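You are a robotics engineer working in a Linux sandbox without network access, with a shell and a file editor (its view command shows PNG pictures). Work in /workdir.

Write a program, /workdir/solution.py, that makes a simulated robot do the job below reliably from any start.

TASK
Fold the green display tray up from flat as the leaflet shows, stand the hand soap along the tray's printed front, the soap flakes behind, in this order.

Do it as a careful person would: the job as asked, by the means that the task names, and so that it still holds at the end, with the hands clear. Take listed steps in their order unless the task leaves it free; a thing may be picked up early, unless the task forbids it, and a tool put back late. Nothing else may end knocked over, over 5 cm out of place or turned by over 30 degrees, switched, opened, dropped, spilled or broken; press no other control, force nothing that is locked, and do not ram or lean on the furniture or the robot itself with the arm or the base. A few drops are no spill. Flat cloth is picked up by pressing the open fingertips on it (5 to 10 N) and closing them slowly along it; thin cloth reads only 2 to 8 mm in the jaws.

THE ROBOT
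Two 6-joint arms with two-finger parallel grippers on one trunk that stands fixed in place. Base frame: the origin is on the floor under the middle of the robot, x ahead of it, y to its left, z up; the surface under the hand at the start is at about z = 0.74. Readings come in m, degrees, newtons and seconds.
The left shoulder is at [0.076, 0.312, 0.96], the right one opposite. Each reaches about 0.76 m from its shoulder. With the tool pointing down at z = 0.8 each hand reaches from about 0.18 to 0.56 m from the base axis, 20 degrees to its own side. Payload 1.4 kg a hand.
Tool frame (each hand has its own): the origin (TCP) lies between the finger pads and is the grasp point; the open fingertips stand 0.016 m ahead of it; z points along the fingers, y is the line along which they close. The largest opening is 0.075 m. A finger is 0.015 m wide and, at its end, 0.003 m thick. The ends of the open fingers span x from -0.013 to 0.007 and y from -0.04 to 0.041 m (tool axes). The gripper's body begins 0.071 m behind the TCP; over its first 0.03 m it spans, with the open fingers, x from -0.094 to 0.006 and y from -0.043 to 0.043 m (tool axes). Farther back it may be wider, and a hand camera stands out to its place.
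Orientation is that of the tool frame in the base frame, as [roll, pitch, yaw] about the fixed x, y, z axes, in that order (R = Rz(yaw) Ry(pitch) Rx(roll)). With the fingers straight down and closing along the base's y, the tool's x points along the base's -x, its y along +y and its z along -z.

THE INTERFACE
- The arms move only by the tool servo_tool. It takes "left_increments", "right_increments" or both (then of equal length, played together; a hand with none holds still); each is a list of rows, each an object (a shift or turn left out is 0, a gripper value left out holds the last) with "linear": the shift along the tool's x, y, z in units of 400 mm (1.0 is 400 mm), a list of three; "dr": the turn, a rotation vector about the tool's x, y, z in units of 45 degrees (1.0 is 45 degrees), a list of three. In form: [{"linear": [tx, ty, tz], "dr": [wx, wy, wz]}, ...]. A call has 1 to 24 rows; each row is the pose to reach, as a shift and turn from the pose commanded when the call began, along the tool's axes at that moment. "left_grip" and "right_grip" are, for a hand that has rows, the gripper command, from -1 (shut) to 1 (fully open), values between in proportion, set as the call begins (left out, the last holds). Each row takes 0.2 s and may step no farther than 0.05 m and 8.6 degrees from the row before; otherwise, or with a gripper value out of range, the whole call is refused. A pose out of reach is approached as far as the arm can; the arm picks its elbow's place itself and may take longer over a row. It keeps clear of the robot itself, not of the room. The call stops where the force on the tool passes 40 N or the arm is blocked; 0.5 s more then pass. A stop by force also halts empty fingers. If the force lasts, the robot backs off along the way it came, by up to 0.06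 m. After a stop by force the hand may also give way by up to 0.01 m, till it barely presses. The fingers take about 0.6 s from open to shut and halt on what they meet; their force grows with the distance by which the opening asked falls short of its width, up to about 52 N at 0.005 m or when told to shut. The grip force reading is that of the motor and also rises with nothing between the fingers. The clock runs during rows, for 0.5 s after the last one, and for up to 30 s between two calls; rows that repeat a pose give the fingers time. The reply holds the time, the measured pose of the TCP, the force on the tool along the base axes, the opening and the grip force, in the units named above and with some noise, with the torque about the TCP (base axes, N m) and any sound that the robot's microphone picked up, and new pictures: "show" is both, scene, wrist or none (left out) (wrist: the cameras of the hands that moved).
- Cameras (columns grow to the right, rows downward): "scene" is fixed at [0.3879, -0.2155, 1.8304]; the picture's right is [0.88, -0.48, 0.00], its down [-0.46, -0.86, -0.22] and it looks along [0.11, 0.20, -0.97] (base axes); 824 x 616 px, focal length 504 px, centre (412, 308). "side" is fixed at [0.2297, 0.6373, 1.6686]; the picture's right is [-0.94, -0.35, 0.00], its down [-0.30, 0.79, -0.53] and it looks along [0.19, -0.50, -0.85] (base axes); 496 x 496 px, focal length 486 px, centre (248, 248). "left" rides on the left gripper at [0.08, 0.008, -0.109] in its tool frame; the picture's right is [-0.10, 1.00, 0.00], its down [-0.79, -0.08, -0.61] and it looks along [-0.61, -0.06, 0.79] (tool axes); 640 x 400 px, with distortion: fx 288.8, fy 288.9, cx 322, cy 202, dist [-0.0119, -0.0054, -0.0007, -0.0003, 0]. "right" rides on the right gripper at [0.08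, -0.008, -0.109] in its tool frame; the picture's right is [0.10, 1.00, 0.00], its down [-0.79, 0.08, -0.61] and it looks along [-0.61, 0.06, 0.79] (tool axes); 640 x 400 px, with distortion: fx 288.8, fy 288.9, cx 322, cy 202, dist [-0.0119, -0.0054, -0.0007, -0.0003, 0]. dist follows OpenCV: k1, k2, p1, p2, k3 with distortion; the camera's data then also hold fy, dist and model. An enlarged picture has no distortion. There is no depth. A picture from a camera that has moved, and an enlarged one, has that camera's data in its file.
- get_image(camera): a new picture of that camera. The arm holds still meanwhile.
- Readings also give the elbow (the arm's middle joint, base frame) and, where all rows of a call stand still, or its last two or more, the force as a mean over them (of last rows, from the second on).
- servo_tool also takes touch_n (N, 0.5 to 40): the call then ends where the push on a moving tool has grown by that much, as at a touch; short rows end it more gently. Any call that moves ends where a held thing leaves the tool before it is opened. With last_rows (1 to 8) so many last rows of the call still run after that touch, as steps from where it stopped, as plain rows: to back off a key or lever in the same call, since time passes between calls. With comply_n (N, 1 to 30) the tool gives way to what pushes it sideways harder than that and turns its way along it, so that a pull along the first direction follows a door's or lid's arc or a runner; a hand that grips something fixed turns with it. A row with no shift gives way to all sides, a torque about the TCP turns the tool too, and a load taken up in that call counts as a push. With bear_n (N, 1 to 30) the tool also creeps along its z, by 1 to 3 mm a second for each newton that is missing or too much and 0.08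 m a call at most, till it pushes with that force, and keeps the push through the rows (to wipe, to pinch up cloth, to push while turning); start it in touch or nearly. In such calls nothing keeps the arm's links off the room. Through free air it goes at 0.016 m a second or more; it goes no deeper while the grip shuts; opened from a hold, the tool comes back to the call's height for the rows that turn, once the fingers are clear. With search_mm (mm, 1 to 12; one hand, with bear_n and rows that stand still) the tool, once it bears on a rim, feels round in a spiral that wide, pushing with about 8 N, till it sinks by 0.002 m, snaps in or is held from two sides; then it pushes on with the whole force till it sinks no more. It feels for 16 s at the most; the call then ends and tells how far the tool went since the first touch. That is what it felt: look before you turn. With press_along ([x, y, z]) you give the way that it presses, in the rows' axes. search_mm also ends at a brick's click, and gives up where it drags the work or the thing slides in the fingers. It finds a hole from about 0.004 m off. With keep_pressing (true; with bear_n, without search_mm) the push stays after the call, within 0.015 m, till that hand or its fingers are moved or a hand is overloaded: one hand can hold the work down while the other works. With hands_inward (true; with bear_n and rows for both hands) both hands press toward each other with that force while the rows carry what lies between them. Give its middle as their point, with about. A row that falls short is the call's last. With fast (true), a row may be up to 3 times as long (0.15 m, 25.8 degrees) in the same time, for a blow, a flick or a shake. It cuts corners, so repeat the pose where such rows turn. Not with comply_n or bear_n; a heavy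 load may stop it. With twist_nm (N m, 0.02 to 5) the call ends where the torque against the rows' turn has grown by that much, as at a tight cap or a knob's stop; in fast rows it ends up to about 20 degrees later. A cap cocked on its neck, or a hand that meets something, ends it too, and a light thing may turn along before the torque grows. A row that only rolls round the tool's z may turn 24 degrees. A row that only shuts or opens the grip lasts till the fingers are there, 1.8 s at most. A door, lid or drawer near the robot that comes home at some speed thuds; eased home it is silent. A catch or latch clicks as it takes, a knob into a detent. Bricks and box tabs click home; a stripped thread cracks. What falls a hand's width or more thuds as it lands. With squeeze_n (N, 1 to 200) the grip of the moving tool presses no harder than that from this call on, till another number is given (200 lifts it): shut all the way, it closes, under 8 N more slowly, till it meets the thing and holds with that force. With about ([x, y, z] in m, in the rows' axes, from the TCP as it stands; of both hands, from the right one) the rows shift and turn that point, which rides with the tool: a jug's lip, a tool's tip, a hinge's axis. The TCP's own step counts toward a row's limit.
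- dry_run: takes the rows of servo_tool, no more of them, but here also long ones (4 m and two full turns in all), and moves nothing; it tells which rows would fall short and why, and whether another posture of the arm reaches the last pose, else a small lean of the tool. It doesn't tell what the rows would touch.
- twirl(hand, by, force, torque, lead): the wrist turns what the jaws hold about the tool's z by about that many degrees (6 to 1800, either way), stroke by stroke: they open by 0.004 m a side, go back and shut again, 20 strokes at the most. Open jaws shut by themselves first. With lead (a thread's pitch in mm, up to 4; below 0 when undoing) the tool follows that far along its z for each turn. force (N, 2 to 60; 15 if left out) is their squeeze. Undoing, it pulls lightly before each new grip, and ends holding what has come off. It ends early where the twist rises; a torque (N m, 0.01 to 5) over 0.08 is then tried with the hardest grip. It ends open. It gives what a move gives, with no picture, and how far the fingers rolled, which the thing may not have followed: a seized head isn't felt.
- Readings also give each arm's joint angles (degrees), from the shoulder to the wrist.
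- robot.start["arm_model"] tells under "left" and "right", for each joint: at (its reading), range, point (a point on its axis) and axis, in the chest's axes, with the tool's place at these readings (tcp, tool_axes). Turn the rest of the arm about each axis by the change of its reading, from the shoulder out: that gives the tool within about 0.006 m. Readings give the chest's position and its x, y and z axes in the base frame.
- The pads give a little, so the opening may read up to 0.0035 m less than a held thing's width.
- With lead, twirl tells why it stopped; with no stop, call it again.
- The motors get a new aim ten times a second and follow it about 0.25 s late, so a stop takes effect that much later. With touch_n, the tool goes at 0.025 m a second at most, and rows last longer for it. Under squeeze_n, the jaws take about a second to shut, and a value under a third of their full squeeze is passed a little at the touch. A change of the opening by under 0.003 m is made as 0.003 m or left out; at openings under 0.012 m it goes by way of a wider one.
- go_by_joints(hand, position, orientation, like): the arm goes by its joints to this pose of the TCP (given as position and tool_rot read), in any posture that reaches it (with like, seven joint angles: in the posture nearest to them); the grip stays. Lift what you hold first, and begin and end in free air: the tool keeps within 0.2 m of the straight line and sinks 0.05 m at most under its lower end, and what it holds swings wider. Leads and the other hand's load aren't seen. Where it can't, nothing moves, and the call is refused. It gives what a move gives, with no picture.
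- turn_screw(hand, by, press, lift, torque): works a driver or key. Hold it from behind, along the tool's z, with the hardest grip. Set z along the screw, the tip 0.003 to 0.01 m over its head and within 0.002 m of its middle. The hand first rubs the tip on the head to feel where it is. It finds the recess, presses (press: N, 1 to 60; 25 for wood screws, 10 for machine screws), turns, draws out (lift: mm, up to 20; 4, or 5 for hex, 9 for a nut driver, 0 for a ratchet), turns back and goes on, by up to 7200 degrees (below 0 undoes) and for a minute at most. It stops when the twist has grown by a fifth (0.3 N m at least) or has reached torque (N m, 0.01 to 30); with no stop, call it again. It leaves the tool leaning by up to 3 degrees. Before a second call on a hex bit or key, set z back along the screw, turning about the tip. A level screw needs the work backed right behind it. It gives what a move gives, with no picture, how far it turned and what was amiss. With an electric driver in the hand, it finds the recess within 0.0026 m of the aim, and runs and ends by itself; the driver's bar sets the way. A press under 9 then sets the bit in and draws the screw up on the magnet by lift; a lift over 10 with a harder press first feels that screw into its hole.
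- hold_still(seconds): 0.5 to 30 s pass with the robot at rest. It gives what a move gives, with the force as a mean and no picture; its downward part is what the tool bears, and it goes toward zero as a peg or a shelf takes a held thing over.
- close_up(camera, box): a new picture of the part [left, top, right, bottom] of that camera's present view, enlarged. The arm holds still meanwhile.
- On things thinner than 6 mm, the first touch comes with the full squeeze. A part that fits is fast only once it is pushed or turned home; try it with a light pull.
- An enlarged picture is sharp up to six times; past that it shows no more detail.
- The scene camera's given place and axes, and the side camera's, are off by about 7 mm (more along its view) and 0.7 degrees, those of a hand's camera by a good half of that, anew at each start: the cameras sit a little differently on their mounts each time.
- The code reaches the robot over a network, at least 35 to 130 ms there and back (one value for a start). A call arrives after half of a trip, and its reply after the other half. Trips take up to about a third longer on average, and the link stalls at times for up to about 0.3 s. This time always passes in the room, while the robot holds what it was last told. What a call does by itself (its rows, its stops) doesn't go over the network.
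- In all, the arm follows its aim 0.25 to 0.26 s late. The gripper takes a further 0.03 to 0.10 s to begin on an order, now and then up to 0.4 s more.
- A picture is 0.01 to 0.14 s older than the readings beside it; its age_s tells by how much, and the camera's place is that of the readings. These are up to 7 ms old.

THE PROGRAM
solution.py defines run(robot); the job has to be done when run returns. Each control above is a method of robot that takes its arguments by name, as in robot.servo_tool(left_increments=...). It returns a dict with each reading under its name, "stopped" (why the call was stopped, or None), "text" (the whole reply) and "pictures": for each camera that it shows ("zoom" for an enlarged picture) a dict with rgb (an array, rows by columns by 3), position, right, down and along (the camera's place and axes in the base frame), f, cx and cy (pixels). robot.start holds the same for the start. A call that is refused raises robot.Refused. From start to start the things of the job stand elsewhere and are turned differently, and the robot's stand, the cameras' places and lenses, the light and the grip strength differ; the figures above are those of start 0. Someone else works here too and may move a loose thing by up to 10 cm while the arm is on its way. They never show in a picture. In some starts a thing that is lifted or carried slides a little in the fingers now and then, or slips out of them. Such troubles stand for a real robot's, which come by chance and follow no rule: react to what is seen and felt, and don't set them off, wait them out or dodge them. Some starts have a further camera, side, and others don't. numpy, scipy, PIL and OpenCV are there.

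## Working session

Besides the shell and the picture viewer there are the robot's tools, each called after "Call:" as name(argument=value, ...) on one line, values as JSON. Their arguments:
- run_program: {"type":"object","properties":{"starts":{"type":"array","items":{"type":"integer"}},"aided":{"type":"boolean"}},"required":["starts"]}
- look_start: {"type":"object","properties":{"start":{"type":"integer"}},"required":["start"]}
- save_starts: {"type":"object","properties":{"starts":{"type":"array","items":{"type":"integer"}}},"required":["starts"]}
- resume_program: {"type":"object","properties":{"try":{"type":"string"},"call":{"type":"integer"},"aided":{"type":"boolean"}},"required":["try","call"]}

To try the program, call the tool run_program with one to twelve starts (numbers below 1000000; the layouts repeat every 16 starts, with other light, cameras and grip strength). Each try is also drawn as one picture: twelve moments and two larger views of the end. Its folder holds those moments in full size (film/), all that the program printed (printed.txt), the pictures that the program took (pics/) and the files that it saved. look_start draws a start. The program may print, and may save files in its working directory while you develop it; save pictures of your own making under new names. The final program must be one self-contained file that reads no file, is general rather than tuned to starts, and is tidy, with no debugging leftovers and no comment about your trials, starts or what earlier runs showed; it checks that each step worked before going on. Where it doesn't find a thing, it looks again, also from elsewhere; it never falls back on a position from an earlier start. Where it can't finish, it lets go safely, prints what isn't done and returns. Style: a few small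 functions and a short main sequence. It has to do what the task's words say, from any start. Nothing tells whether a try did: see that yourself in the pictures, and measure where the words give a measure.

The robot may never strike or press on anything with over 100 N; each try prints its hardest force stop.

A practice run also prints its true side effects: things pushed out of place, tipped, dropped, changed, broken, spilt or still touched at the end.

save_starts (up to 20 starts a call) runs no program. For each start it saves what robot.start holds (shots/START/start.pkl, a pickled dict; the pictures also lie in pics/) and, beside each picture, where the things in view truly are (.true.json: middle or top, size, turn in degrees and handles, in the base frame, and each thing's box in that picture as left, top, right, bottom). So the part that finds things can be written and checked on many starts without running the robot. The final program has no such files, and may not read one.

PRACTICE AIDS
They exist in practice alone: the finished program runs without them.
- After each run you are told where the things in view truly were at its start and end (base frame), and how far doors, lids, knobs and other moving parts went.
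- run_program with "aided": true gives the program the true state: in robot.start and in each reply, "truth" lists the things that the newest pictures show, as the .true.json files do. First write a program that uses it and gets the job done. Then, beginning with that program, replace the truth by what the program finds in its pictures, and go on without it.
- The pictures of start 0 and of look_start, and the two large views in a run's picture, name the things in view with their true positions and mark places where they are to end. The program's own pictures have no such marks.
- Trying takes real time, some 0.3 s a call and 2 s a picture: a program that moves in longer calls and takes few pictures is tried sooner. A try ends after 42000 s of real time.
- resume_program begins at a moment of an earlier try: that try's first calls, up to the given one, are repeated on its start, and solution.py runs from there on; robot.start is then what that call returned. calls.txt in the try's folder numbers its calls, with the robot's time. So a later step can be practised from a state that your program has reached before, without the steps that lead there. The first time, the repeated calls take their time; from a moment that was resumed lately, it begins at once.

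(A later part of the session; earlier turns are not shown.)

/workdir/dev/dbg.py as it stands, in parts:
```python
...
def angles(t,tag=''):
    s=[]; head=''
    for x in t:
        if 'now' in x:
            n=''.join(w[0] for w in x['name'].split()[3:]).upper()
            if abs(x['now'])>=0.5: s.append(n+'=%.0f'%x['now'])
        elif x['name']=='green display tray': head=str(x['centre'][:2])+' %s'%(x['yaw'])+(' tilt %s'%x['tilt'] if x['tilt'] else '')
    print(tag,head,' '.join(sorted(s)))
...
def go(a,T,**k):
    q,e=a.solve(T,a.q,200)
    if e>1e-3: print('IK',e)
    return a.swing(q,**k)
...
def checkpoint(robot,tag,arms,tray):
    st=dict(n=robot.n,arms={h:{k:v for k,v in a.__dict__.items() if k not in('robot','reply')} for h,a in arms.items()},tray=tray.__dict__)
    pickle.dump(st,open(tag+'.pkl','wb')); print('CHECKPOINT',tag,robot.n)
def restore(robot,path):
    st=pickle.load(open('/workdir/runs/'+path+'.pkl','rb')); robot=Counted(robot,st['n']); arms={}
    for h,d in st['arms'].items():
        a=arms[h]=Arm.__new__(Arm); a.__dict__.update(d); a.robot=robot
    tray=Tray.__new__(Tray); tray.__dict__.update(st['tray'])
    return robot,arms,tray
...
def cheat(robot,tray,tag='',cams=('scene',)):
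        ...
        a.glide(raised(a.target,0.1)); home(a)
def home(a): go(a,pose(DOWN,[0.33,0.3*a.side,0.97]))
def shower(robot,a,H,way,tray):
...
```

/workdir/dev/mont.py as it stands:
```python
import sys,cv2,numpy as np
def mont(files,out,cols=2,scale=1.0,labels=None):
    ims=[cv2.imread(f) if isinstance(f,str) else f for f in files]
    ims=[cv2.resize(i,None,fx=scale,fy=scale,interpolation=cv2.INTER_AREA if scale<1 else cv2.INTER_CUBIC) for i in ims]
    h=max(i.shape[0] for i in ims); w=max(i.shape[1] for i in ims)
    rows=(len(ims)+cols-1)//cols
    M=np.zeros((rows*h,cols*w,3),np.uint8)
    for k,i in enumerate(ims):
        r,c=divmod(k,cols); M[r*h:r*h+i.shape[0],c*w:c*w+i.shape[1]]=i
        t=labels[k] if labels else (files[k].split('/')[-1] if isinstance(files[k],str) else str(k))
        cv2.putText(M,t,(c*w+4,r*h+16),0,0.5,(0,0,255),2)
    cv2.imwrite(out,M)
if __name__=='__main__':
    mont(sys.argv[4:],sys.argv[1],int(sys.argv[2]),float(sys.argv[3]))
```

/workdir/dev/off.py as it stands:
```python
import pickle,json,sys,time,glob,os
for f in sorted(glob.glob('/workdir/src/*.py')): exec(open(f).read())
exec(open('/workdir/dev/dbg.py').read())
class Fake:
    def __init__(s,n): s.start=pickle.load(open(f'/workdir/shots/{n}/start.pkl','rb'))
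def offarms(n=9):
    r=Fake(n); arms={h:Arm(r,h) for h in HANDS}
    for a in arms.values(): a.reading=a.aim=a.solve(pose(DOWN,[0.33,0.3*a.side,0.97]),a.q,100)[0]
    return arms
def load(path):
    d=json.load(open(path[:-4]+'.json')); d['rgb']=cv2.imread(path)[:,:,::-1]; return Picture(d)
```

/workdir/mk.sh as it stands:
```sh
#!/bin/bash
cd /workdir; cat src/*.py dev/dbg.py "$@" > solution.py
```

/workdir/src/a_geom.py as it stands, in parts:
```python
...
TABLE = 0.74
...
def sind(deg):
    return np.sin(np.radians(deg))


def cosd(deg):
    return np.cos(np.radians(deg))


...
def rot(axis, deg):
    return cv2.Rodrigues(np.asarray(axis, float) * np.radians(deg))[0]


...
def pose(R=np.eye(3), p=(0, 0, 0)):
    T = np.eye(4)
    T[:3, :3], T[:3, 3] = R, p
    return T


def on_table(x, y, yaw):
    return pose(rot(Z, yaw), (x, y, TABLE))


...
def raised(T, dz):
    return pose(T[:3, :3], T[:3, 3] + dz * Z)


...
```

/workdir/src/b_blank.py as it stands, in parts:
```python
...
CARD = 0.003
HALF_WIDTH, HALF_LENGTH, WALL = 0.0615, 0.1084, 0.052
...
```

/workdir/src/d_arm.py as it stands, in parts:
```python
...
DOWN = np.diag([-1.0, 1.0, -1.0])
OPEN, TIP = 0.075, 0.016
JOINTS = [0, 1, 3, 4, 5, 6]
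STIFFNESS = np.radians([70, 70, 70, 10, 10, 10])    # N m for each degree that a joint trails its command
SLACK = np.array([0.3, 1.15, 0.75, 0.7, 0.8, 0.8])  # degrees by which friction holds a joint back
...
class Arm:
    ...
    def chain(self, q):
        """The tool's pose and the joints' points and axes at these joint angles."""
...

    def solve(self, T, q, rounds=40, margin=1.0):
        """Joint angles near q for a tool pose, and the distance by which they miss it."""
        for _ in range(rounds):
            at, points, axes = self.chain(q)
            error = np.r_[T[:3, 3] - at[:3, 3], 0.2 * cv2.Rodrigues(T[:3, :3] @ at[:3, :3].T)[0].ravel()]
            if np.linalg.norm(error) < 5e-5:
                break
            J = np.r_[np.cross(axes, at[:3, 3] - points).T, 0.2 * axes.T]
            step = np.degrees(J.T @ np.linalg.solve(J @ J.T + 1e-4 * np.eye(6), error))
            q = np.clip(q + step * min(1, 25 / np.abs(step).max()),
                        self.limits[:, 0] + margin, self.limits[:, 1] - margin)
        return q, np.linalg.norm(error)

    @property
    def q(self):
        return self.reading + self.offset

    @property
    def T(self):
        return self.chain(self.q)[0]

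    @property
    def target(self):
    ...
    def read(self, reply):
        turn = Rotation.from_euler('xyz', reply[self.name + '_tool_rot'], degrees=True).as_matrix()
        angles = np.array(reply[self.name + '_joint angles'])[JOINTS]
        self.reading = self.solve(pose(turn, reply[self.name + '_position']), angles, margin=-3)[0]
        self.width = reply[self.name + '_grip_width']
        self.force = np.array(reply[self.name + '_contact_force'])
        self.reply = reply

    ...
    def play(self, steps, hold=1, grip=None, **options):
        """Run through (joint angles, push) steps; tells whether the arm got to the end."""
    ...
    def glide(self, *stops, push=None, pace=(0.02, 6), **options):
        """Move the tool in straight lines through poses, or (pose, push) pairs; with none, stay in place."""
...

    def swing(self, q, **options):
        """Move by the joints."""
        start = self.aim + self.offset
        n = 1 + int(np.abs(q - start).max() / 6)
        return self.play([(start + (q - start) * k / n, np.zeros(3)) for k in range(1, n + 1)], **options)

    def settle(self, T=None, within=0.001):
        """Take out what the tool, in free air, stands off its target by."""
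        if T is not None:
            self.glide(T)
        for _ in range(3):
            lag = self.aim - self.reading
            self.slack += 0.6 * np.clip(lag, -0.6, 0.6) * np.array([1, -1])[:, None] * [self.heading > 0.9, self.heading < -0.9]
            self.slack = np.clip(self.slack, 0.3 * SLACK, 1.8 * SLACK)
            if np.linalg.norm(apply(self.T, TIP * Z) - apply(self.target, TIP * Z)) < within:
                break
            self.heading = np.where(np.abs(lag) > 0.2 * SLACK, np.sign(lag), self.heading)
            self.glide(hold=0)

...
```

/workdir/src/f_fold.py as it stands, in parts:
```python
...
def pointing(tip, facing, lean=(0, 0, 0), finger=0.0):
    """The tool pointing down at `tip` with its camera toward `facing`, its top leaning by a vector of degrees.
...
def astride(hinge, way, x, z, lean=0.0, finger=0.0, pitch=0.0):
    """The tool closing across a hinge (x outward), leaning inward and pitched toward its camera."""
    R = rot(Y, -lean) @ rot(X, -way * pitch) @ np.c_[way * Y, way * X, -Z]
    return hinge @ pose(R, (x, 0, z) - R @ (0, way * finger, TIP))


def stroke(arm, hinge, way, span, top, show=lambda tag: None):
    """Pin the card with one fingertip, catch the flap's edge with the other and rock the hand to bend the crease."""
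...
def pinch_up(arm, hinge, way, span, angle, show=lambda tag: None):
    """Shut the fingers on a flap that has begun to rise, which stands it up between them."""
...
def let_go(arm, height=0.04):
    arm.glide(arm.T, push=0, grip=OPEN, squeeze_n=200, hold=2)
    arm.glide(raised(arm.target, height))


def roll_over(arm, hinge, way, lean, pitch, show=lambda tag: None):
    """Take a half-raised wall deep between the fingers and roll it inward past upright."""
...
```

View /workdir/v/top16.png

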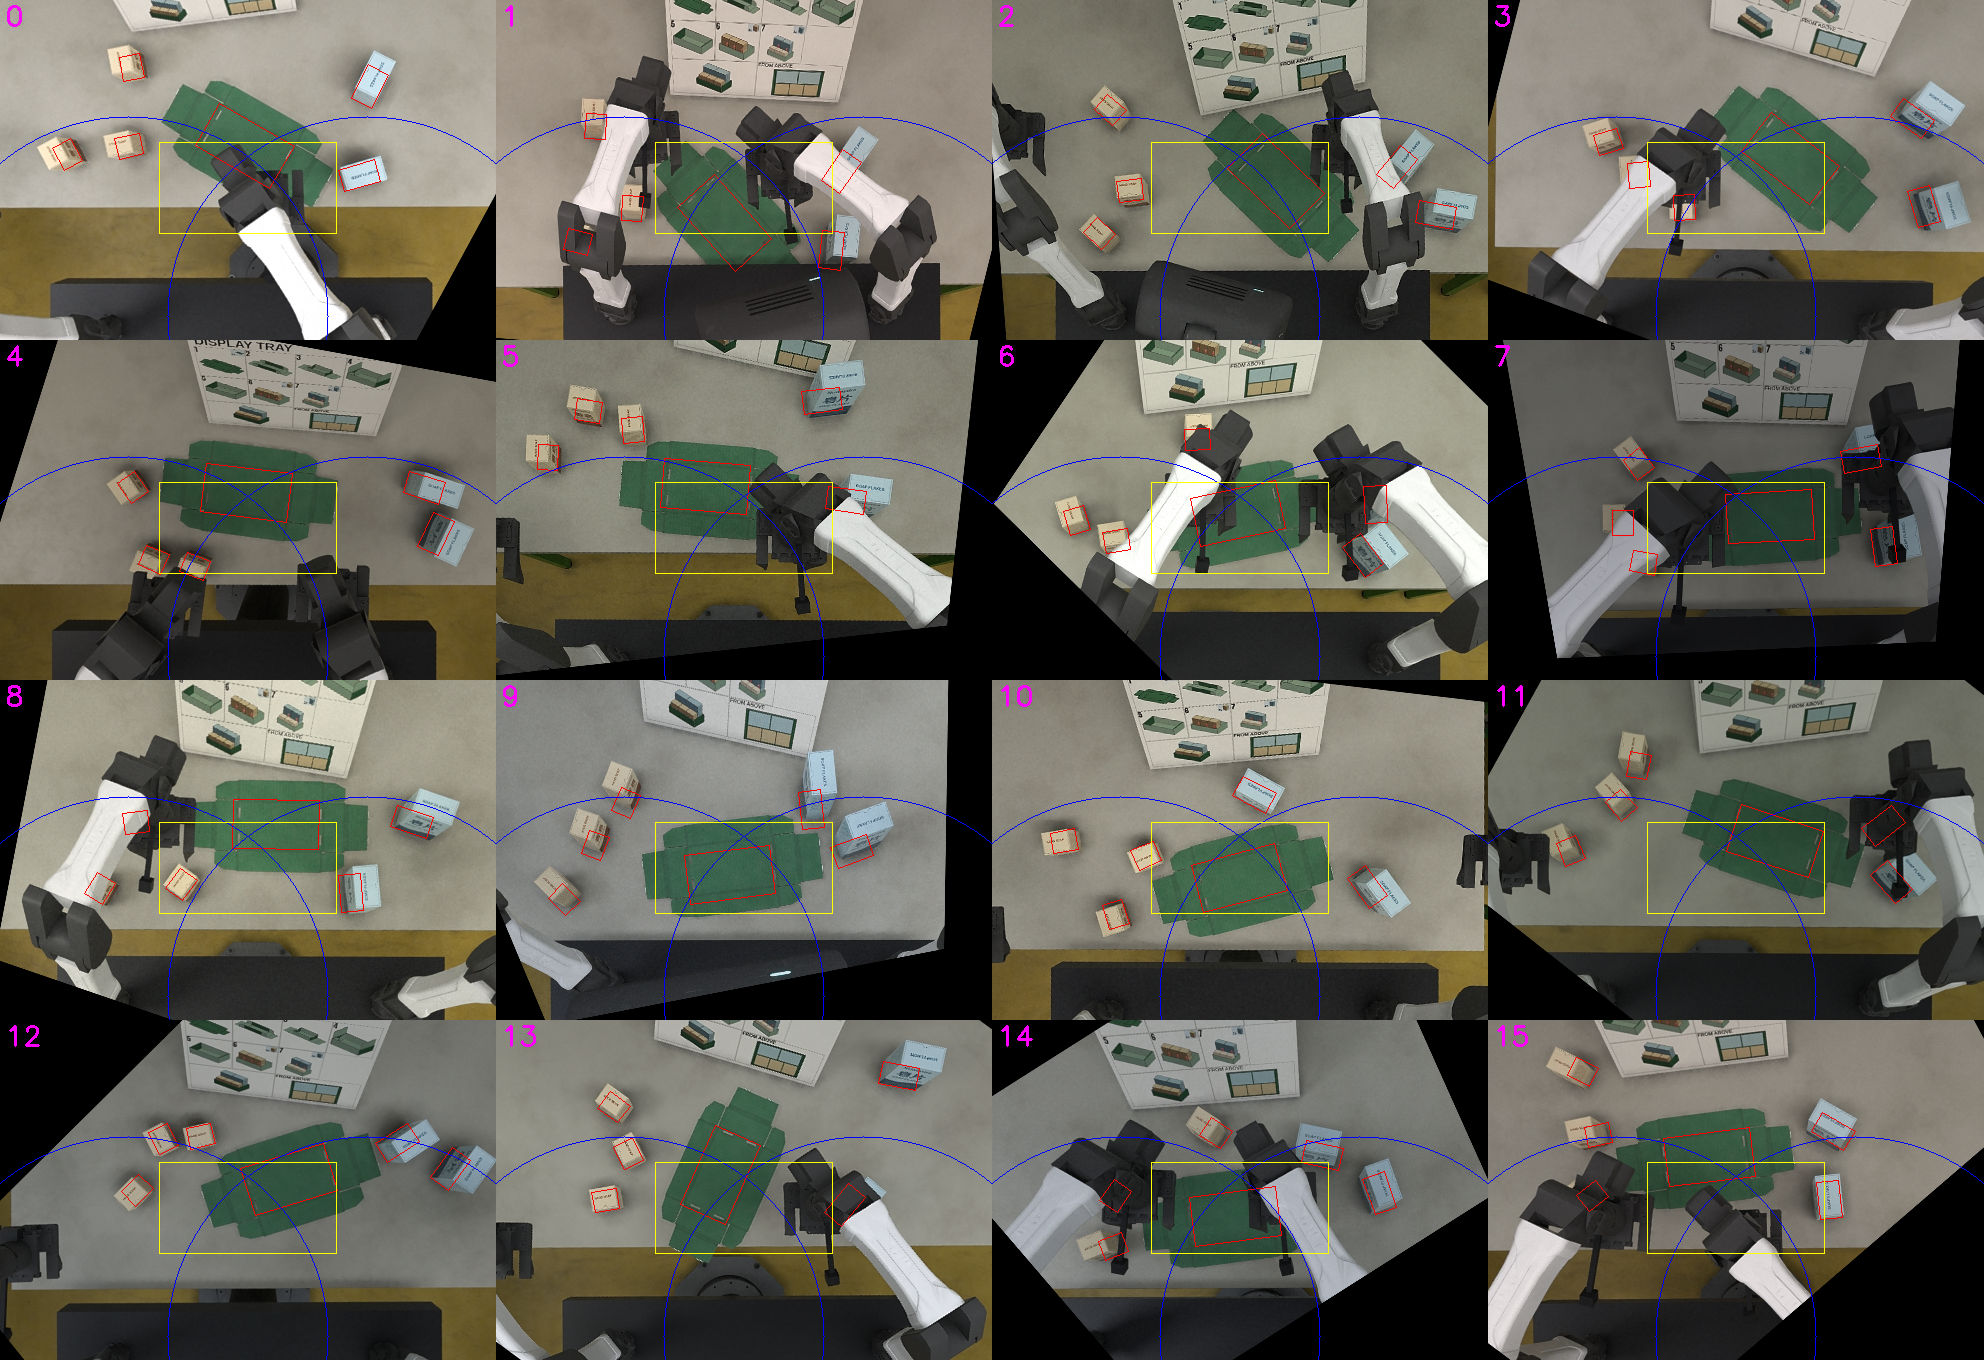

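```bash
cd /workdir; ls runs/035_start9 runs/035_start9/pics | head -80; cat runs/035_start9/printed.txt | tail -50; cat shots/9/pics/*scene.true.json | python3 -c "import json,sys; d=json.load(sys.stdin); [print(x) for x in (d['things'] if isinstance(d,dict) else d)]"; ls shots/9/pics
```

```text
runs/035_start9:
calls.txt
film
film.png
pics
printed.txt
solution.py
wallright.pkl

runs/035_start9/pics:
042_scene.json
042_scene.png
044_scene.json
044_scene.png
047_scene.json
047_scene.png
048_right.json
048_right.png
055_scene.json
055_scene.png
057_scene.json
057_scene.png
060_scene.json
060_scene.png
061_right.json
061_right.png
065_scene.json
065_scene.png
067_scene.json
067_scene.png
070_scene.json
070_scene.png
071_right.json
071_right.png
076_scene.json
076_scene.png
078_scene.json
078_scene.png
081_scene.json
081_scene.png
082_right.json
082_right.png
086_scene.json
086_scene.png
088_scene.json
088_scene.png
090_scene.json
090_scene.png
093_scene.json
093_scene.png
094_right.json
094_right.png
099_scene.json
099_scene.png
101_scene.json
101_scene.png
103_scene.json
103_scene.png
105_scene.json
105_scene.png
108_scene.json
108_scene.png
109_right.json
109_right.png
112_scene.json
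112_scene.png
113_side.json
113_side.png
119_scene.json
119_scene.png
121_scene.json
121_scene.png
124_scene.json
124_scene.png
125_left.json
125_left.png
133_scene.json
133_scene.png
135_scene.json
135_scene.png
 [0.417, 0.024] -92.0 FW=11 RFE=1 ROW=0
step 3
  sq out 54,-7 in -12,-4 phi -2.3 pitch 1.9 w 65.3 g 11.7 F[-6. -2. 18.] [0.417, 0.024] -92.0 FW=12 RFE=1 ROW=0
  top out 42,18 in -9,-5 phi 24.6 pitch 2.6 w 56.0 g 6.8 F[-8. -4. 18.] [0.419, 0.024] -92.0 FW=43 RFE=1
 [0.419, 0.024] -92.0 FW=17 RFE=1
step 4
  down out 65,-2 in -10,-2 phi 0.4 pitch 0.2 w 74.9 g 0.0 F[-0.  1.  8.] [0.419, 0.024] -92.0 FW=17 RFE=1
  sq out 36,14 in 17,15 phi -0.4 pitch 0.3 w 18.6 g 50.1 F[-3.  0. 17.] [0.425, 0.025] -92.0 FW=41 RFE=1
  rise out 2,35 in 0,36 phi -4.9 pitch 0.2 w 2.2 g 50.1 F[-2. -3.  3.] [0.424, 0.025] -92.0 FW=84 RFE=1
 [0.434, 0.026] -95.0 FW=42 RFE=1
step 5
  sq out -9,31 in -11,32 phi -3.9 pitch -28.2 w 2.2 g 49.7 F[ 1. -1. 10.] [0.451, 0.037] -96.0 BW=1 FW=86 RBE=0 RFE=1 ROW=1
  up out -5,32 in -8,32 phi -2.9 pitch -27.5 w 2.2 g 49.5 F[ 2. -0.  1.] [0.448, 0.036] -96.0 BW=1 FW=87 RBE=0 RFE=1 ROW=1
  roll out -26,19 in -28,18 phi 34.2 pitch -26.4 w 2.2 g 50.3 F[-6. -1. 11.] [0.445, 0.035] -96.0 BW=1 FW=129 RBE=0 RFE=0
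  back out 24,33 in 22,33 phi -9.3 pitch -26.4 w 2.2 g 50.1 F[3. 1. 2.] [0.419, 0.034] -95.0 BW=1 FW=80 LOW=1 RBE=0
 [0.419, 0.034] -95.0 BW=1 FW=68 LOW=1 RBE=0
 [0.419, 0.034] -95.0 FW=68 LBE=1 LOW=1
CHECKPOINT wallright 100
IK 0.03173399104167272
step 0
  sq out 53,-4 in -18,-2 phi -2.2 pitch -0.5 w 71.0 g 6.7 F[ 6. -3. 16.] [0.42, 0.034] -95.0 BW=1 FW=68 LBE=1 LOW=1 RBE=0
  top out 47,16 in -20,-2 phi 14.9 pitch -1.6 w 69.1 g 8.6 F[ 6. -2. 17.] [0.42, 0.034] -95.0 BW=25 FW=68 LBE=1 LOW=1 RBE=0
 [0.42, 0.034] -95.0 BW=6 FW=68 LBE=1 LOW=1 RBE=0
step 1
  sq out 54,-4 in -16,-2 phi -1.7 pitch 0.1 w 70.4 g 13.1 F[ 2. -0. 16.] [0.421, 0.034] -95.0 BW=7 FW=68 LBE=1 LOW=1 RBE=0
  top out 41,24 in -19,-2 phi 23.3 pitch -1.2 w 65.3 g 8.3 F[ 4. -1. 18.] [0.421, 0.034] -95.0 BW=42 FW=68 LBE=1 LOW=1 RBE=0
 [0.421, 0.034] -95.0 BW=17 FW=68 LBE=1 LOW=1 RBE=0
step 2
  down out 61,-1 in -14,-1 phi -0.3 pitch 0.2 w 74.9 g 0.0 F[ 7. -5. 12.] [0.421, 0.034] -95.0 BW=17 FW=68 LBE=1 LOW=1 RBE=0
  sq out 36,15 in 15,15 phi 0.3 pitch 0.4 w 20.5 g 50.8 F[ 1. -1. 16.] [0.415, 0.033] -95.0 BW=40 FW=67 LBE=1 LOW=0
  rise out 1,37 in -1,37 phi -4.0 pitch 0.5 w 2.2 g 50.2 F[ 7. -5.  6.] [0.415, 0.033] -95.0 BW=84 FW=67 LBE=1 LOW=0
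 [0.401, 0.03] -92.0 BW=42 FW=67 LBE=1
step 3
  sq out 0,30 in -2,31 phi -2.1 pitch 1.0 w 2.2 g 49.8 F[-4.  0. 10.] [0.397, 0.031] -91.0 BW=87 FW=67 LBE=1 ROW=1
  up out -0,31 in -2,31 phi -2.3 pitch 0.7 w 2.2 g 49.5 F[ 6. -5.  7.] [0.397, 0.031] -91.0 BW=87 FW=67 LBE=1 ROW=1
  roll out -19,19 in -20,17 phi 50.3 pitch 0.5 w 2.2 g 49.9 F[-4. -1. 17.] [0.407, 0.032] -93.0 BW=140 FW=67 LBE=-6 RBE=-6
Traceback (most recent call last):
  File "solution.py", line 703, in run
    else: roll_over(a,hinge(),way,top,pitch,show); let_go(a)
          ~~~~~~~~~^^^^^^^^^^^^^^^^^^^^^^^^^^^^^^
  File "solution.py", line 605, in roll_over
    arm.glide(*map(at, np.linspace(lean, -12, 6)), push=-3 * Z); show('back')
    ~~~~~~~~~^^^^^^^^^^^^^^^^^^^^^^^^^^^^^^^^^^^^^^^^^^^^^^^^^^
  File "solution.py", line 474, in glide
    raise Trouble(f'the {self.name} arm cannot reach that far')
<run_path>.Trouble: the left arm cannot reach that far
{'name': 'green display tray', 'centre': [0.363, 0.035, 0.741], 'size': [0.216, 0.123, 0.003], 'yaw': -83.0, 'tilt': 0, 'foot_top_z': [0.74, 0.743], 'box': [345, 334, 510, 431]}
{'name': 'hand soap box', 'centre': [0.301, 0.449, 0.78], 'size': [0.062, 0.052, 0.08], 'yaw': 45.0, 'tilt': 0, 'foot_top_z': [0.74, 0.82], 'box': [78, 323, 153, 399]}
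{'name': 'hand soap box', 'centre': [0.436, 0.372, 0.78], 'size': [0.062, 0.052, 0.08], 'yaw': 161.0, 'tilt': 0, 'foot_top_z': [0.74, 0.82], 'box': [165, 243, 235, 318]}
{'name': 'hand soap box', 'centre': [0.543, 0.295, 0.78], 'size': [0.062, 0.052, 0.08], 'yaw': -22.0, 'tilt': 0, 'foot_top_z': [0.74, 0.82], 'box': [242, 186, 304, 261]}
{'name': 'soap flakes box', 'centre': [0.421, -0.271, 0.802], 'size': [0.094, 0.056, 0.125], 'yaw': 110.0, 'tilt': 0, 'foot_top_z': [0.74, 0.865], 'box': [618, 323, 728, 406]}
{'name': 'soap flakes box', 'centre': [0.526, -0.168, 0.802], 'size': [0.094, 0.056, 0.125], 'yaw': -174.0, 'tilt': 0, 'foot_top_z': [0.74, 0.865], 'box': [570, 227, 631, 332]}
{'name': 'green display tray right inner wall', 'centre': [0.386, -0.158, 0.741], 'handles': [[0.388, -0.176, 0.741]], 'moves': 'turns', 'axis': [-0.99, -0.12, 0.0], 'pivot': [0.383, -0.132, 0.741], 'now': 0.0, 'shut_open': [90.0, 0.0], 'box': [553, 349, 594, 432]}
{'name': 'green display tray left inner wall', 'centre': [0.341, 0.227, 0.741], 'handles': [[0.339, 0.245, 0.741]], 'moves': 'turns', 'axis': [0.99, 0.12, 0.0], 'pivot': [0.344, 0.201, 0.741], 'now': 0.0, 'shut_open': [90.0, 0.0], 'box': [264, 333, 313, 415]}
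{'name': 'green display tray right wall top', 'centre': [0.383, -0.129, 0.741], 'moves': 'turns', 'axis': [-0.99, -0.12, 0.0], 'pivot': [0.382, -0.126, 0.741], 'now': 0.0, 'shut_open': [90.0, 0.0], 'box': [548, 349, 553, 432]}
{'name': 'green display tray right front ear', 'centre': [0.293, -0.107, 0.741], 'handles': [[0.299, -0.128, 0.741]], 'moves': 'turns', 'axis': [-0.99, -0.12, 0.0], 'pivot': [0.287, -0.08, 0.741], 'now': 0.0, 'shut_open': [90.0, 0.0], 'box': [504, 433, 549, 469]}
{'name': 'green display tray left wall top', 'centre': [0.344, 0.198, 0.741], 'moves': 'turns', 'axis': [0.99, 0.12, 0.0], 'pivot': [0.345, 0.195, 0.741], 'now': 0.0, 'shut_open': [90.0, 0.0], 'box': [302, 333, 317, 415]}
{'name': 'green display tray right outer wall', 'centre': [0.379, -0.1, 0.741], 'moves': 'turns', 'axis': [-0.99, -0.12, 0.0], 'pivot': [0.376, -0.073, 0.741], 'now': 0.0, 'shut_open': [90.0, 0.0], 'box': [508, 343, 549, 435]}
{'name': 'green display tray left outer wall', 'centre': [0.348, 0.169, 0.741], 'moves': 'turns', 'axis': [0.99, 0.12, 0.0], 'pivot': [0.351, 0.142, 0.741], 'now': 0.0, 'shut_open': [90.0, 0.0], 'box': [306, 331, 355, 421]}
000_left.json
000_left.png
000_left.true.json
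000_right.json
000_right.png
000_right.true.json
000_scene.json
000_scene.png
000_scene.true.json
000_side.json
000_side.png
000_side.true.json
```

```bash
cd /workdir; ls -t v | head -50; ls runs
```

```text
a.png
b.png
top16.png
002_start8
003_start9
004_start9
005_start9
006_start4
007_start4
008_start4
009_start4
010_start4
011_start4
012_start11
013_start4
014_start4
015_start4
016_start4
017_start4
018_start4
019_start4
020_start9
021_start9
022_start9
023_start9
024_start9
025_start9
026_start9
027_start20
027_start4
027_start9
028_start9
029_start9
030_start9
031_start9
032_start9
033_start9
034_start9
035_start9
```

View /workdir/runs/035_start9/pics/113_side.png

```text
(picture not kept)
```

```bash
cd /workdir; ls runs/002_start8/pics runs/003_start9/pics runs/004_start9/pics | grep png | head -60; grep -l zoom runs/*/calls.txt; grep -h close_up runs/*/calls.txt | head -20
```

```text
000_left.png
000_right.png
000_scene.png
000_side.png
001_zoom.png
002_zoom.png
003_zoom.png
004_zoom.png
005_zoom.png
006_zoom.png
000_left.png
000_right.png
000_scene.png
000_side.png
001_right.png
002_zoom.png
003_right.png
004_zoom.png
007_zoom.png
012_zoom.png
000_left.png
000_right.png
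000_scene.png
000_side.png
002_right.png
004_zoom.png
005_right.png
006_zoom.png
010_zoom.png
016_zoom.png
1 0.1 s close_up
2 0.1 s close_up
3 0.2 s close_up
4 0.3 s close_up
5 0.4 s close_up
6 0.4 s close_up
2 1.3 s close_up
4 3.0 s close_up
6 6.5 s close_up
10 14.7 s close_up
3 5.4 s close_up
5 7.2 s close_up
8 12.4 s close_up
13 22.9 s close_up
4 8.8 s close_up
6 10.5 s close_up
9 15.8 s close_up
14 26.4 s close_up
11 15.4 s close_up
13 16.6 s close_up
```

```bash
cd /workdir; python3 dev/mont.py v/a.png 3 0.7 runs/002_start8/pics/00[1-6]_zoom.png; python3 -c "
import cv2; print(cv2.imread('/workdir/v/a.png').shape)"
```

```text
(862, 1731, 3)
```

View /workdir/v/a.png

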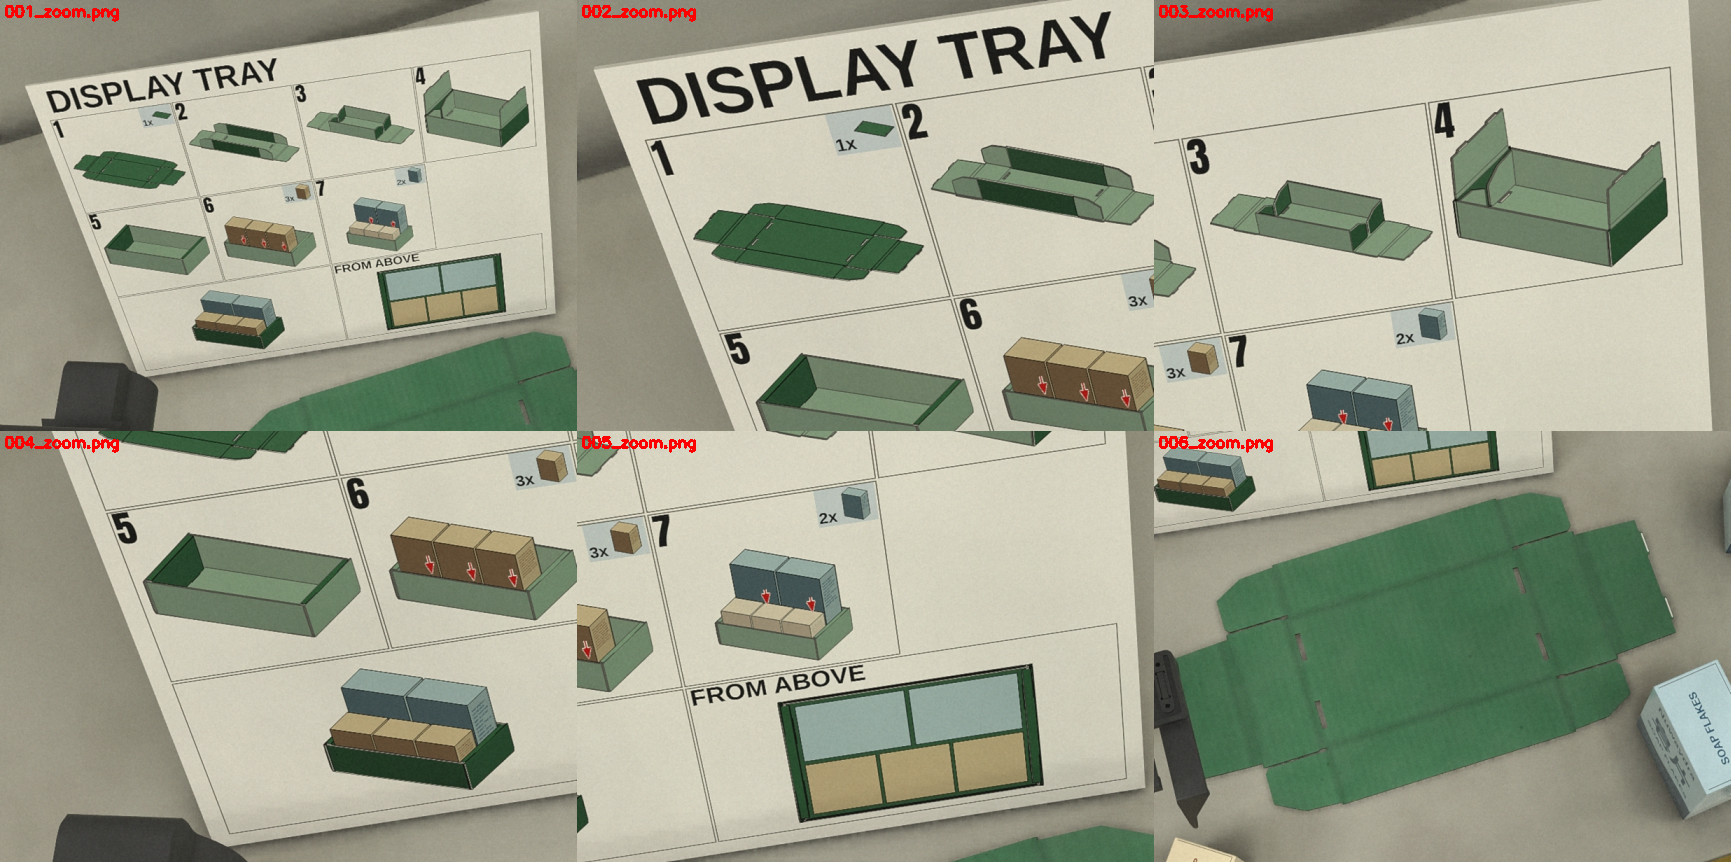

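```bash
cd /workdir; sed -i 's/np.linspace(lean, -12, 6)/np.linspace(lean, 0, 6)/' src/f_fold.py
cat > dev/x7.py <<'E'
def run(robot):
    robot,arms,tray=restore(robot,'035_start9/wallright')
    for h,s,top,pitch in (('left',1,45,0),):
        a=arms[h]; c=a.side; way=c*s; name=('wall',s)
        def hinge(u=0.055): return tray.T@pose(np.c_[s*X,s*Y,Z],(s*HALF_WIDTH,u*c,CARD))
        go(a,astride(hinge(),way,0.02,0.08))
        for k in range(6):
            th=tray.angles[name]
            if th>62: break
            if th<12: stroke(a,hinge(),way,WALL,16 if th<3 else 25)
            elif th<38: pinch_up(a,hinge(),way,WALL,th); let_go(a)
            else: roll_over(a,hinge(),way,top,pitch); let_go(a)
            cheat(robot,tray,'',('scene',))
        a.glide(raised(a.target,0.1)); home(a); cheat(robot,tray,'',('scene','side')); checkpoint(robot,'walls',arms,tray)
E
./mk.sh dev/x7.py; python3 -c "
exec(open('/workdir/dev/off.py').read())
r=Fake(9); print(r.start['arm_model']['left'].keys()); print(r.start['arm_model']['left'])"
```

```text
dict_keys(['at', 'range', 'point', 'axis', 'slides', 'tcp', 'tool_axes'])
{'at': [-41.56, 23.73, 0.0, 82.06, 73.55, 90.43, -40.93], 'range': [[-148.0, 173.0], [-88.0, 118.0], [0.0, 0.0], [2.0, 175.0], [-88.0, 88.0], [2.0, 178.0], [-118.0, 118.0]], 'point': [[0.06, 0.3, -0.0409], [0.075, 0.3132, 0.0], [0.075, 0.3132, 0.0], [0.1545, 0.3837, 0.2417], [0.3431, 0.5509, 0.2328], [0.3733, 0.5777, 0.1592], [0.3438, 0.552, 0.1235]], 'axis': [[0.0, 0.0, -1.0], [-0.6634, 0.7483, 0.0], [0.0, 0.0, 0.0], [-0.6634, 0.7483, 0.0], [-0.6634, 0.7483, 0.0], [0.7482, 0.6633, 0.0115], [-0.0036, -0.0132, 0.9999]], 'slides': [False, False, False, False, False, False, False], 'tcp': [0.3003, 0.5532, -0.0077], 'tool_axes': [[-0.9999, -0.011, -0.0038], [-0.011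, 0.9999, 0.0132], [0.0036, 0.0132, -0.9999]]}
```

Call:
resume_program(try="035_start9", call=100, aided=true)

```text
start 9: the program crashed; ended at 191 s after 46 calls; force stops 0; side effects: none; picture: runs/036_start9/film.png
truly, at the start (base frame, m): green display tray middle [0.363, 0.035, 0.741], turned -83.0 degrees; hand soap box middle [0.301, 0.449, 0.78], turned 45.0 degrees; hand soap box middle [0.436, 0.372, 0.78], turned 161.0 degrees; hand soap box middle [0.543, 0.295, 0.78], turned -22.0 degrees; soap flakes box middle [0.421, -0.271, 0.802], turned 110.0 degrees; soap flakes box middle [0.526, -0.168, 0.802], turned -174.0 degrees; green display tray right inner wall middle [0.386, -0.158, 0.741], turned to 0.0 degrees (shut 90.0, open 0.0); green display tray left inner wall middle [0.341, 0.227, 0.741], turned to 0.0 degrees (shut 90.0, open 0.0); green display tray right wall top middle [0.383, -0.129, 0.741], turned to 0.0 degrees (shut 90.0, open 0.0); green display tray right front ear middle [0.293, -0.107, 0.741], turned to 0.0 degrees (shut 90.0, open 0.0); green display tray left wall top middle [0.344, 0.198, 0.741], turned to 0.0 degrees (shut 90.0, open 0.0); green display tray right outer wall middle [0.379, -0.1, 0.741], turned to 0.0 degrees (shut 90.0, open 0.0); green display tray left outer wall middle [0.348, 0.169, 0.741], turned to 0.0 degrees (shut 90.0, open 0.0)
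truly, at the end (base frame, m): green display tray middle [0.405, 0.026, 0.741], turned -93.0 degrees; hand soap box middle [0.301, 0.449, 0.78], turned 45.0 degrees; hand soap box middle [0.436, 0.372, 0.78], turned 161.0 degrees; hand soap box middle [0.543, 0.295, 0.78], turned -22.0 degrees; soap flakes box middle [0.421, -0.271, 0.802], turned 110.0 degrees; soap flakes box middle [0.539, -0.178, 0.802], turned -177.0 degrees; green display tray back wall middle [0.475, 0.023, 0.767], turned to 70.6 degrees (shut 90.0, open 0.0); green display tray left back ear middle [0.482, 0.155, 0.765], turned to -1.4 degrees (shut 90.0, open 0.0); green display tray left outer wall middle [0.412, 0.161, 0.742], turned to 0.2 degrees (shut 90.0, open 0.0); green display tray left wall top middle [0.413, 0.191, 0.742], turned to 0.0 degrees (shut 90.0, open 0.0); green display tray front wall middle [0.333, 0.03, 0.766], turned to 66.8 degrees (shut 90.0, open 0.0); green display tray left front ear middle [0.34, 0.162, 0.765], turned to -0.4 degrees (shut 90.0, open 0.0); green display tray left inner wall middle [0.414, 0.22, 0.742], turned to -0.0 degrees (shut 90.0, open 0.0); green display tray right back ear middle [0.469, -0.109, 0.765], turned to -1.4 degrees (shut 90.0, open 0.0); green display tray right outer wall middle [0.398, -0.108, 0.742], turned to 0.0 degrees (shut 90.0, open 0.0); green display tray right front ear middle [0.327, -0.102, 0.765], turned to 0.3 degrees (shut 90.0, open 0.0)
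truly, parts that move: green display tray right inner wall turns from 90 (shut) to 0 (open) degrees: 0 at the start, -0.1 to 0 on the way, -0 at the end; green display tray left inner wall turns from 90 (shut) to 0 (open) degrees: 0 at the start, 0 to 0 on the way, -0 at the end; green display tray right wall top turns from 90 (shut) to 0 (open) degrees: 0 at the start, -0.1 to 0 on the way, -0 at the end; green display tray right front ear turns from 90 (shut) to 0 (open) degrees: 0 at the start, 0 to 1.3 on the way, 0.3 at the end; green display tray left wall top turns from 90 (shut) to 0 (open) degrees: 0 at the start, 0 to 0 on the way, 0 at the end; green display tray right outer wall turns from 90 (shut) to 0 (open) degrees: 0 at the start, 0 to 0.8 on the way, 0 at the end; green display tray left outer wall turns from 90 (shut) to 0 (open) degrees: 0 at the start, 0 to 0.8 on the way, 0.2 at the end; green display tray left front ear turns from 90 (shut) to 0 (open) degrees: 0 at the start, -0.4 to 0.2 on the way, -0.4 at the end
 [0.42, 0.034] -95.0 BW=6 FW=68 LBE=1 LOW=1 RBE=0
 [0.417, 0.033] -95.0 BW=12 FW=68 LBE=1 LOW=0
 [0.414, 0.033] -95.0 BW=18 FW=67 LBE=1
 [0.393, 0.028] -92.0 BW=42 FW=67 LBE=1
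 [0.405, 0.026] -93.0 BW=71 FW=67 LBE=-1 RBE=-1
Traceback (most recent call last):
  File "solution.py", line 704, in run
    a.glide(raised(a.target,0.1)); home(a); cheat(robot,tray,'',('scene','side')); checkpoint(robot,'walls',arms,tray)
    ~~~~~~~^^^^^^^^^^^^^^^^^^^^^^
  File "solution.py", line 474, in glide
    raise Trouble(f'the {self.name} arm cannot reach that far')
<run_path>.Trouble: the left arm cannot reach that far
```

```bash
cd /workdir; python3 - <<'E'
import re
s=open('src/d_arm.py').read()
old=s[s.index("    def solve(self"):s.index("    @property\n    def q(self)")]
new='''    def solve(self, T, q, rounds=40, margin=1.0, lever=0.2):
        """Joint angles near q for a tool pose, and the distance by which they miss it (turns count by `lever`)."""
        low, high = self.limits[:, 0] + margin, self.limits[:, 1] - margin
        for _ in range(rounds):
            at, points, axes = self.chain(q)
            error = np.r_[T[:3, 3] - at[:3, 3], lever * cv2.Rodrigues(T[:3, :3] @ at[:3, :3].T)[0].ravel()]
            J = np.r_[np.cross(axes, at[:3, 3] - points).T, lever * axes.T]
            for _ in range(2):
                step = np.degrees(J.T @ np.linalg.solve(J @ J.T + 1e-4 * np.eye(6), error))
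                J = J * ~((q <= low) & (step < 0) | (q >= high) & (step > 0))
            if np.abs(step).max() < 0.005:
                break
            q = np.clip(q + step * min(1, 25 / np.abs(step).max()), low, high)
        return q, np.linalg.norm(error)

'''
s=s.replace(old,new)
old=s[s.index("    def swing(self"):s.index("    def settle(self")]
new='''    def swing(self, *postures, **options):
        """Move by the joints."""
        start, steps = self.aim + self.offset, []
        for q in postures:
            n = 1 + int(np.abs(q - start).max() / 7)
            steps += [(start + (q - start) * k / n, np.zeros(3)) for k in range(1, n + 1)]
            start = q
        return self.play(steps, **options)

    def lifted(self, q, height):
        """Postures that take the tool straight up to a height, tilting it where it cannot keep its direction."""
        T = self.chain(q)[0]
        postures = [q]
        for z in np.linspace(T[2, 3], max(T[2, 3], TABLE + height), 5)[1:]:
            postures.append(self.solve(raised(T, z - T[2, 3]), postures[-1], lever=0.03, margin=3)[0])
        return postures

    def travel(self, q, height=CLEAR, **options):
        """Go up, over everything on the table and down to a posture."""
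        up, down = self.lifted(self.aim + self.offset, height), self.lifted(q, height)[::-1]
        over = [self.lifted(up[-1] + (down[0] - up[-1]) * s, height)[-1] for s in (0.25, 0.5, 0.75)]
        return self.swing(*up[1:], *over, *down, **options)

'''
s=s.replace(old,new)
s=s.replace("OPEN, TIP = 0.075, 0.016\n","OPEN, TIP = 0.075, 0.016\nCLEAR = 0.19    # height of the tool over the table at which it passes over the boxes\n")
open('src/d_arm.py','w').write(s)
s=open('dev/dbg.py').read()
s=s.replace("def home(a): go(a,pose(DOWN,[0.33,0.3*a.side,0.97]))","""def home(a): trav(a,pose(DOWN,[0.30,0.33*a.side,0.97]))
def trav(a,T,height=0.19,**k):
    q,e=a.solve(T,a.q,200)
    if e>1e-3: print('IK',e,q.round(0))
    return a.travel(q,height,**k)""")
open('dev/dbg.py','w').write(s)
E
sed -i 's/a.glide(raised(a.target,0.1)); home(a)/home(a)/' dev/x7.py; ./mk.sh dev/x7.py
cat > dev/an6.py <<'E'
exec(open('/workdir/dev/off.py').read())
arms=offarms(9); a=arms['left']
# which camera facings are reachable, tool down, left hand
for z in (0.02,0.08):
  for x in (0.33,0.39,0.45):
    for y in (-0.06,0.0,0.06,0.12,0.18):
        ok=[]
        for f in range(0,360,15):
            T=pointing(np.array([x,y,TABLE+z]),rot(Z,f)@X)
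            q0=a.q.copy(); best=1
            for q6 in (-80,0,80):
                q0[5]=q6; q,e=a.solve(T,q0,60); best=min(best,e)
            if best<1e-3: ok.append(f)
        print(z,x,y,(ok[0],ok[-1]) if ok else None)
E
python3 dev/an6.py
```

```text
0.02 0.33 -0.06 (15, 240)
0.02 0.33 0.0 (15, 240)
0.02 0.33 0.06 (15, 255)
0.02 0.33 0.12 (30, 270)
0.02 0.33 0.18 (45, 270)
0.02 0.39 -0.06 (15, 240)
0.02 0.39 0.0 (30, 255)
0.02 0.39 0.06 (30, 255)
0.02 0.39 0.12 (30, 270)
0.02 0.39 0.18 (45, 270)
0.02 0.45 -0.06 (30, 255)
0.02 0.45 0.0 (30, 255)
0.02 0.45 0.06 (30, 270)
0.02 0.45 0.12 (45, 270)
0.02 0.45 0.18 (45, 285)
0.08 0.33 -0.06 (15, 240)
0.08 0.33 0.0 (15, 240)
0.08 0.33 0.06 (15, 255)
0.08 0.33 0.12 (30, 270)
0.08 0.33 0.18 (45, 270)
0.08 0.39 -0.06 (15, 240)
0.08 0.39 0.0 (30, 255)
0.08 0.39 0.06 (30, 255)
0.08 0.39 0.12 (30, 270)
0.08 0.39 0.18 (45, 270)
0.08 0.45 -0.06 (30, 255)
0.08 0.45 0.0 (30, 255)
0.08 0.45 0.06 (30, 270)
0.08 0.45 0.12 (45, 270)
0.08 0.45 0.18 (45, 285)
```

Call:
resume_program(try="035_start9", call=100, aided=true)

```text
start 9: the program ran to its end; ended at 198 s after 55 calls; force stops 1, the hardest at 40 N; side effects: none; picture: runs/037_start9/film.png
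truly, at the start (base frame, m): green display tray middle [0.363, 0.035, 0.741], turned -83.0 degrees; hand soap box middle [0.301, 0.449, 0.78], turned 45.0 degrees; hand soap box middle [0.436, 0.372, 0.78], turned 161.0 degrees; hand soap box middle [0.543, 0.295, 0.78], turned -22.0 degrees; soap flakes box middle [0.421, -0.271, 0.802], turned 110.0 degrees; soap flakes box middle [0.526, -0.168, 0.802], turned -174.0 degrees; green display tray right inner wall middle [0.386, -0.158, 0.741], turned to 0.0 degrees (shut 90.0, open 0.0); green display tray left inner wall middle [0.341, 0.227, 0.741], turned to 0.0 degrees (shut 90.0, open 0.0); green display tray right wall top middle [0.383, -0.129, 0.741], turned to 0.0 degrees (shut 90.0, open 0.0); green display tray right front ear middle [0.293, -0.107, 0.741], turned to 0.0 degrees (shut 90.0, open 0.0); green display tray left wall top middle [0.344, 0.198, 0.741], turned to 0.0 degrees (shut 90.0, open 0.0); green display tray right outer wall middle [0.379, -0.1, 0.741], turned to 0.0 degrees (shut 90.0, open 0.0); green display tray left outer wall middle [0.348, 0.169, 0.741], turned to 0.0 degrees (shut 90.0, open 0.0)
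truly, at the end (base frame, m): green display tray middle [0.334, 0.054, 0.741], turned -104.0 degrees; hand soap box middle [0.301, 0.449, 0.78], turned 45.0 degrees; hand soap box middle [0.436, 0.372, 0.78], turned 161.0 degrees; hand soap box middle [0.543, 0.295, 0.78], turned -22.0 degrees; soap flakes box middle [0.421, -0.271, 0.802], turned 110.0 degrees; soap flakes box middle [0.539, -0.178, 0.802], turned -177.0 degrees; green display tray left front ear middle [0.295, 0.2, 0.765], turned to -0.4 degrees (shut 90.0, open 0.0); green display tray left inner wall middle [0.379, 0.243, 0.742], turned to -0.1 degrees (shut 90.0, open 0.0); green display tray left wall top middle [0.372, 0.215, 0.742], turned to -0.1 degrees (shut 90.0, open 0.0); green display tray left outer wall middle [0.365, 0.186, 0.742], turned to 0.3 degrees (shut 90.0, open 0.0); green display tray right inner wall middle [0.288, -0.134, 0.742], turned to -0.1 degrees (shut 90.0, open 0.0); green display tray right back ear middle [0.38, -0.093, 0.759], turned to 0.4 degrees (shut 90.0, open 0.0); green display tray right wall top middle [0.295, -0.106, 0.742], turned to -0.1 degrees (shut 90.0, open 0.0); green display tray left back ear middle [0.442, 0.164, 0.759], turned to 1.1 degrees (shut 90.0, open 0.0); green display tray right outer wall middle [0.302, -0.077, 0.742], turned to 0.1 degrees (shut 90.0, open 0.0); green display tray front wall middle [0.263, 0.071, 0.766], turned to 66.2 degrees (shut 90.0, open 0.0)
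truly, parts that move: green display tray right inner wall turns from 90 (shut) to 0 (open) degrees: 0 at the start, -0.1 to 0 on the way, -0.1 at the end; green display tray left inner wall turns from 90 (shut) to 0 (open) degrees: 0 at the start, -0.1 to 0 on the way, -0.1 at the end; green display tray right wall top turns from 90 (shut) to 0 (open) degrees: 0 at the start, -0.1 to 0 on the way, -0.1 at the end; green display tray right front ear turns from 90 (shut) to 0 (open) degrees: 0 at the start, 0 to 0.3 on the way, 0.2 at the end; green display tray left wall top turns from 90 (shut) to 0 (open) degrees: 0 at the start, -0.1 to 0 on the way, -0.1 at the end; green display tray right outer wall turns from 90 (shut) to 0 (open) degrees: 0 at the start, 0 to 1.4 on the way, 0.1 at the end; green display tray left outer wall turns from 90 (shut) to 0 (open) degrees: 0 at the start, 0 to 1.9 on the way, 0.3 at the end; green display tray left front ear turns from 90 (shut) to 0 (open) degrees: -0.4 at the start, -0.4 to -0.4 on the way, -0.4 at the end
 [0.42, 0.033] -95.0 BW=6 FW=68 LBE=1 LOW=1 RBE=0
 [0.413, 0.033] -95.0 BW=11 FW=68 LBE=1 LOW=0 RBE=0
 [0.413, 0.032] -95.0 BW=19 FW=67 LBE=1 RBE=0
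stop left stopped in row 2 (left hand): the force on the tool passed its limit at 40 N (the readings are from after the stop); the commanded pose is now the measured one []
 [0.383, 0.045] -101.0 BW=31 FW=67 LBE=1
 [0.341, 0.053] -104.0 BW=29 FW=66 LBE=1
 [0.334, 0.054] -104.0 BW=43 FW=66 LBE=1
 [0.334, 0.054] -104.0 FW=66 LBE=1
CHECKPOINT walls 155
```

```bash
cd /workdir; cat > dev/an7.py <<'E'
exec(open('/workdir/dev/off.py').read())
arms=offarms(9); a=arms['left']; c=1
def maxlean(f,sign,q):
    best=None
    for lean in range(0,66,5):
        q,e=a.solve(f(sign*lean),q,60,margin=4)
        if e>1e-3: break
        best=lean
    return best
print('yaw xc yc u | near out,in  far out,in')
for yaw in (0,15,25,35):
  for xc,yc in ((0.36,0),(0.39,0),(0.39,0.06),(0.42,0.03)):
    row=[]
    for u in (0.0,0.06):
        T=on_table(xc,yc,yaw); r=[]
        for s in (-1,1):
            H=T@pose(np.c_[s*X,s*Y,Z],(s*HALF_WIDTH,u,CARD)); way=c*s
            out=maxlean(lambda l: astride(H,way,0.06,0.02,l,OPEN/2),-1,a.q)
            inn=maxlean(lambda l: astride(H,way,0.01-0.031*sind(l),0.031*cosd(l),l),1,a.q)
            r.append((out,inn))
        row.append(r)
    print(yaw,xc,yc,row)
E
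python3 dev/an7.py
```

```text
yaw xc yc u | near out,in  far out,in
0 0.36 0 [[(65, 30), (5, 65)], [(65, 35), (10, 65)]]
0 0.39 0 [[(65, 25), (None, 65)], [(65, 30), (5, 65)]]
0 0.39 0.06 [[(65, 30), (5, 65)], [(65, 35), (10, 65)]]
0 0.42 0.03 [[(65, 20), (None, None)], [(65, 25), (5, 65)]]
15 0.36 0 [[(65, 35), (5, 65)], [(65, 40), (15, 65)]]
15 0.39 0 [[(65, 25), (0, 65)], [(65, 35), (10, 65)]]
15 0.39 0.06 [[(65, 35), (10, 65)], [(65, 40), (15, 65)]]
15 0.42 0.03 [[(65, 25), (None, 65)], [(65, 35), (10, 65)]]
25 0.36 0 [[(65, 40), (10, 65)], [(65, 50), (25, 65)]]
25 0.39 0 [[(65, 30), (5, 65)], [(65, 45), (15, 65)]]
25 0.39 0.06 [[(65, 40), (10, 65)], [(65, 45), (20, 65)]]
25 0.42 0.03 [[(65, 25), (0, 65)], [(65, 40), (15, 65)]]
35 0.36 0 [[(50, 50), (20, 65)], [(55, 60), (35, 65)]]
35 0.39 0 [[(50, 40), (10, 65)], [(60, 55), (25, 65)]]
35 0.39 0.06 [[(65, 45), (15, 65)], [(65, 55), (30, 65)]]
35 0.42 0.03 [[(60, 35), (5, 65)], [(65, 45), (20, 65)]]
```

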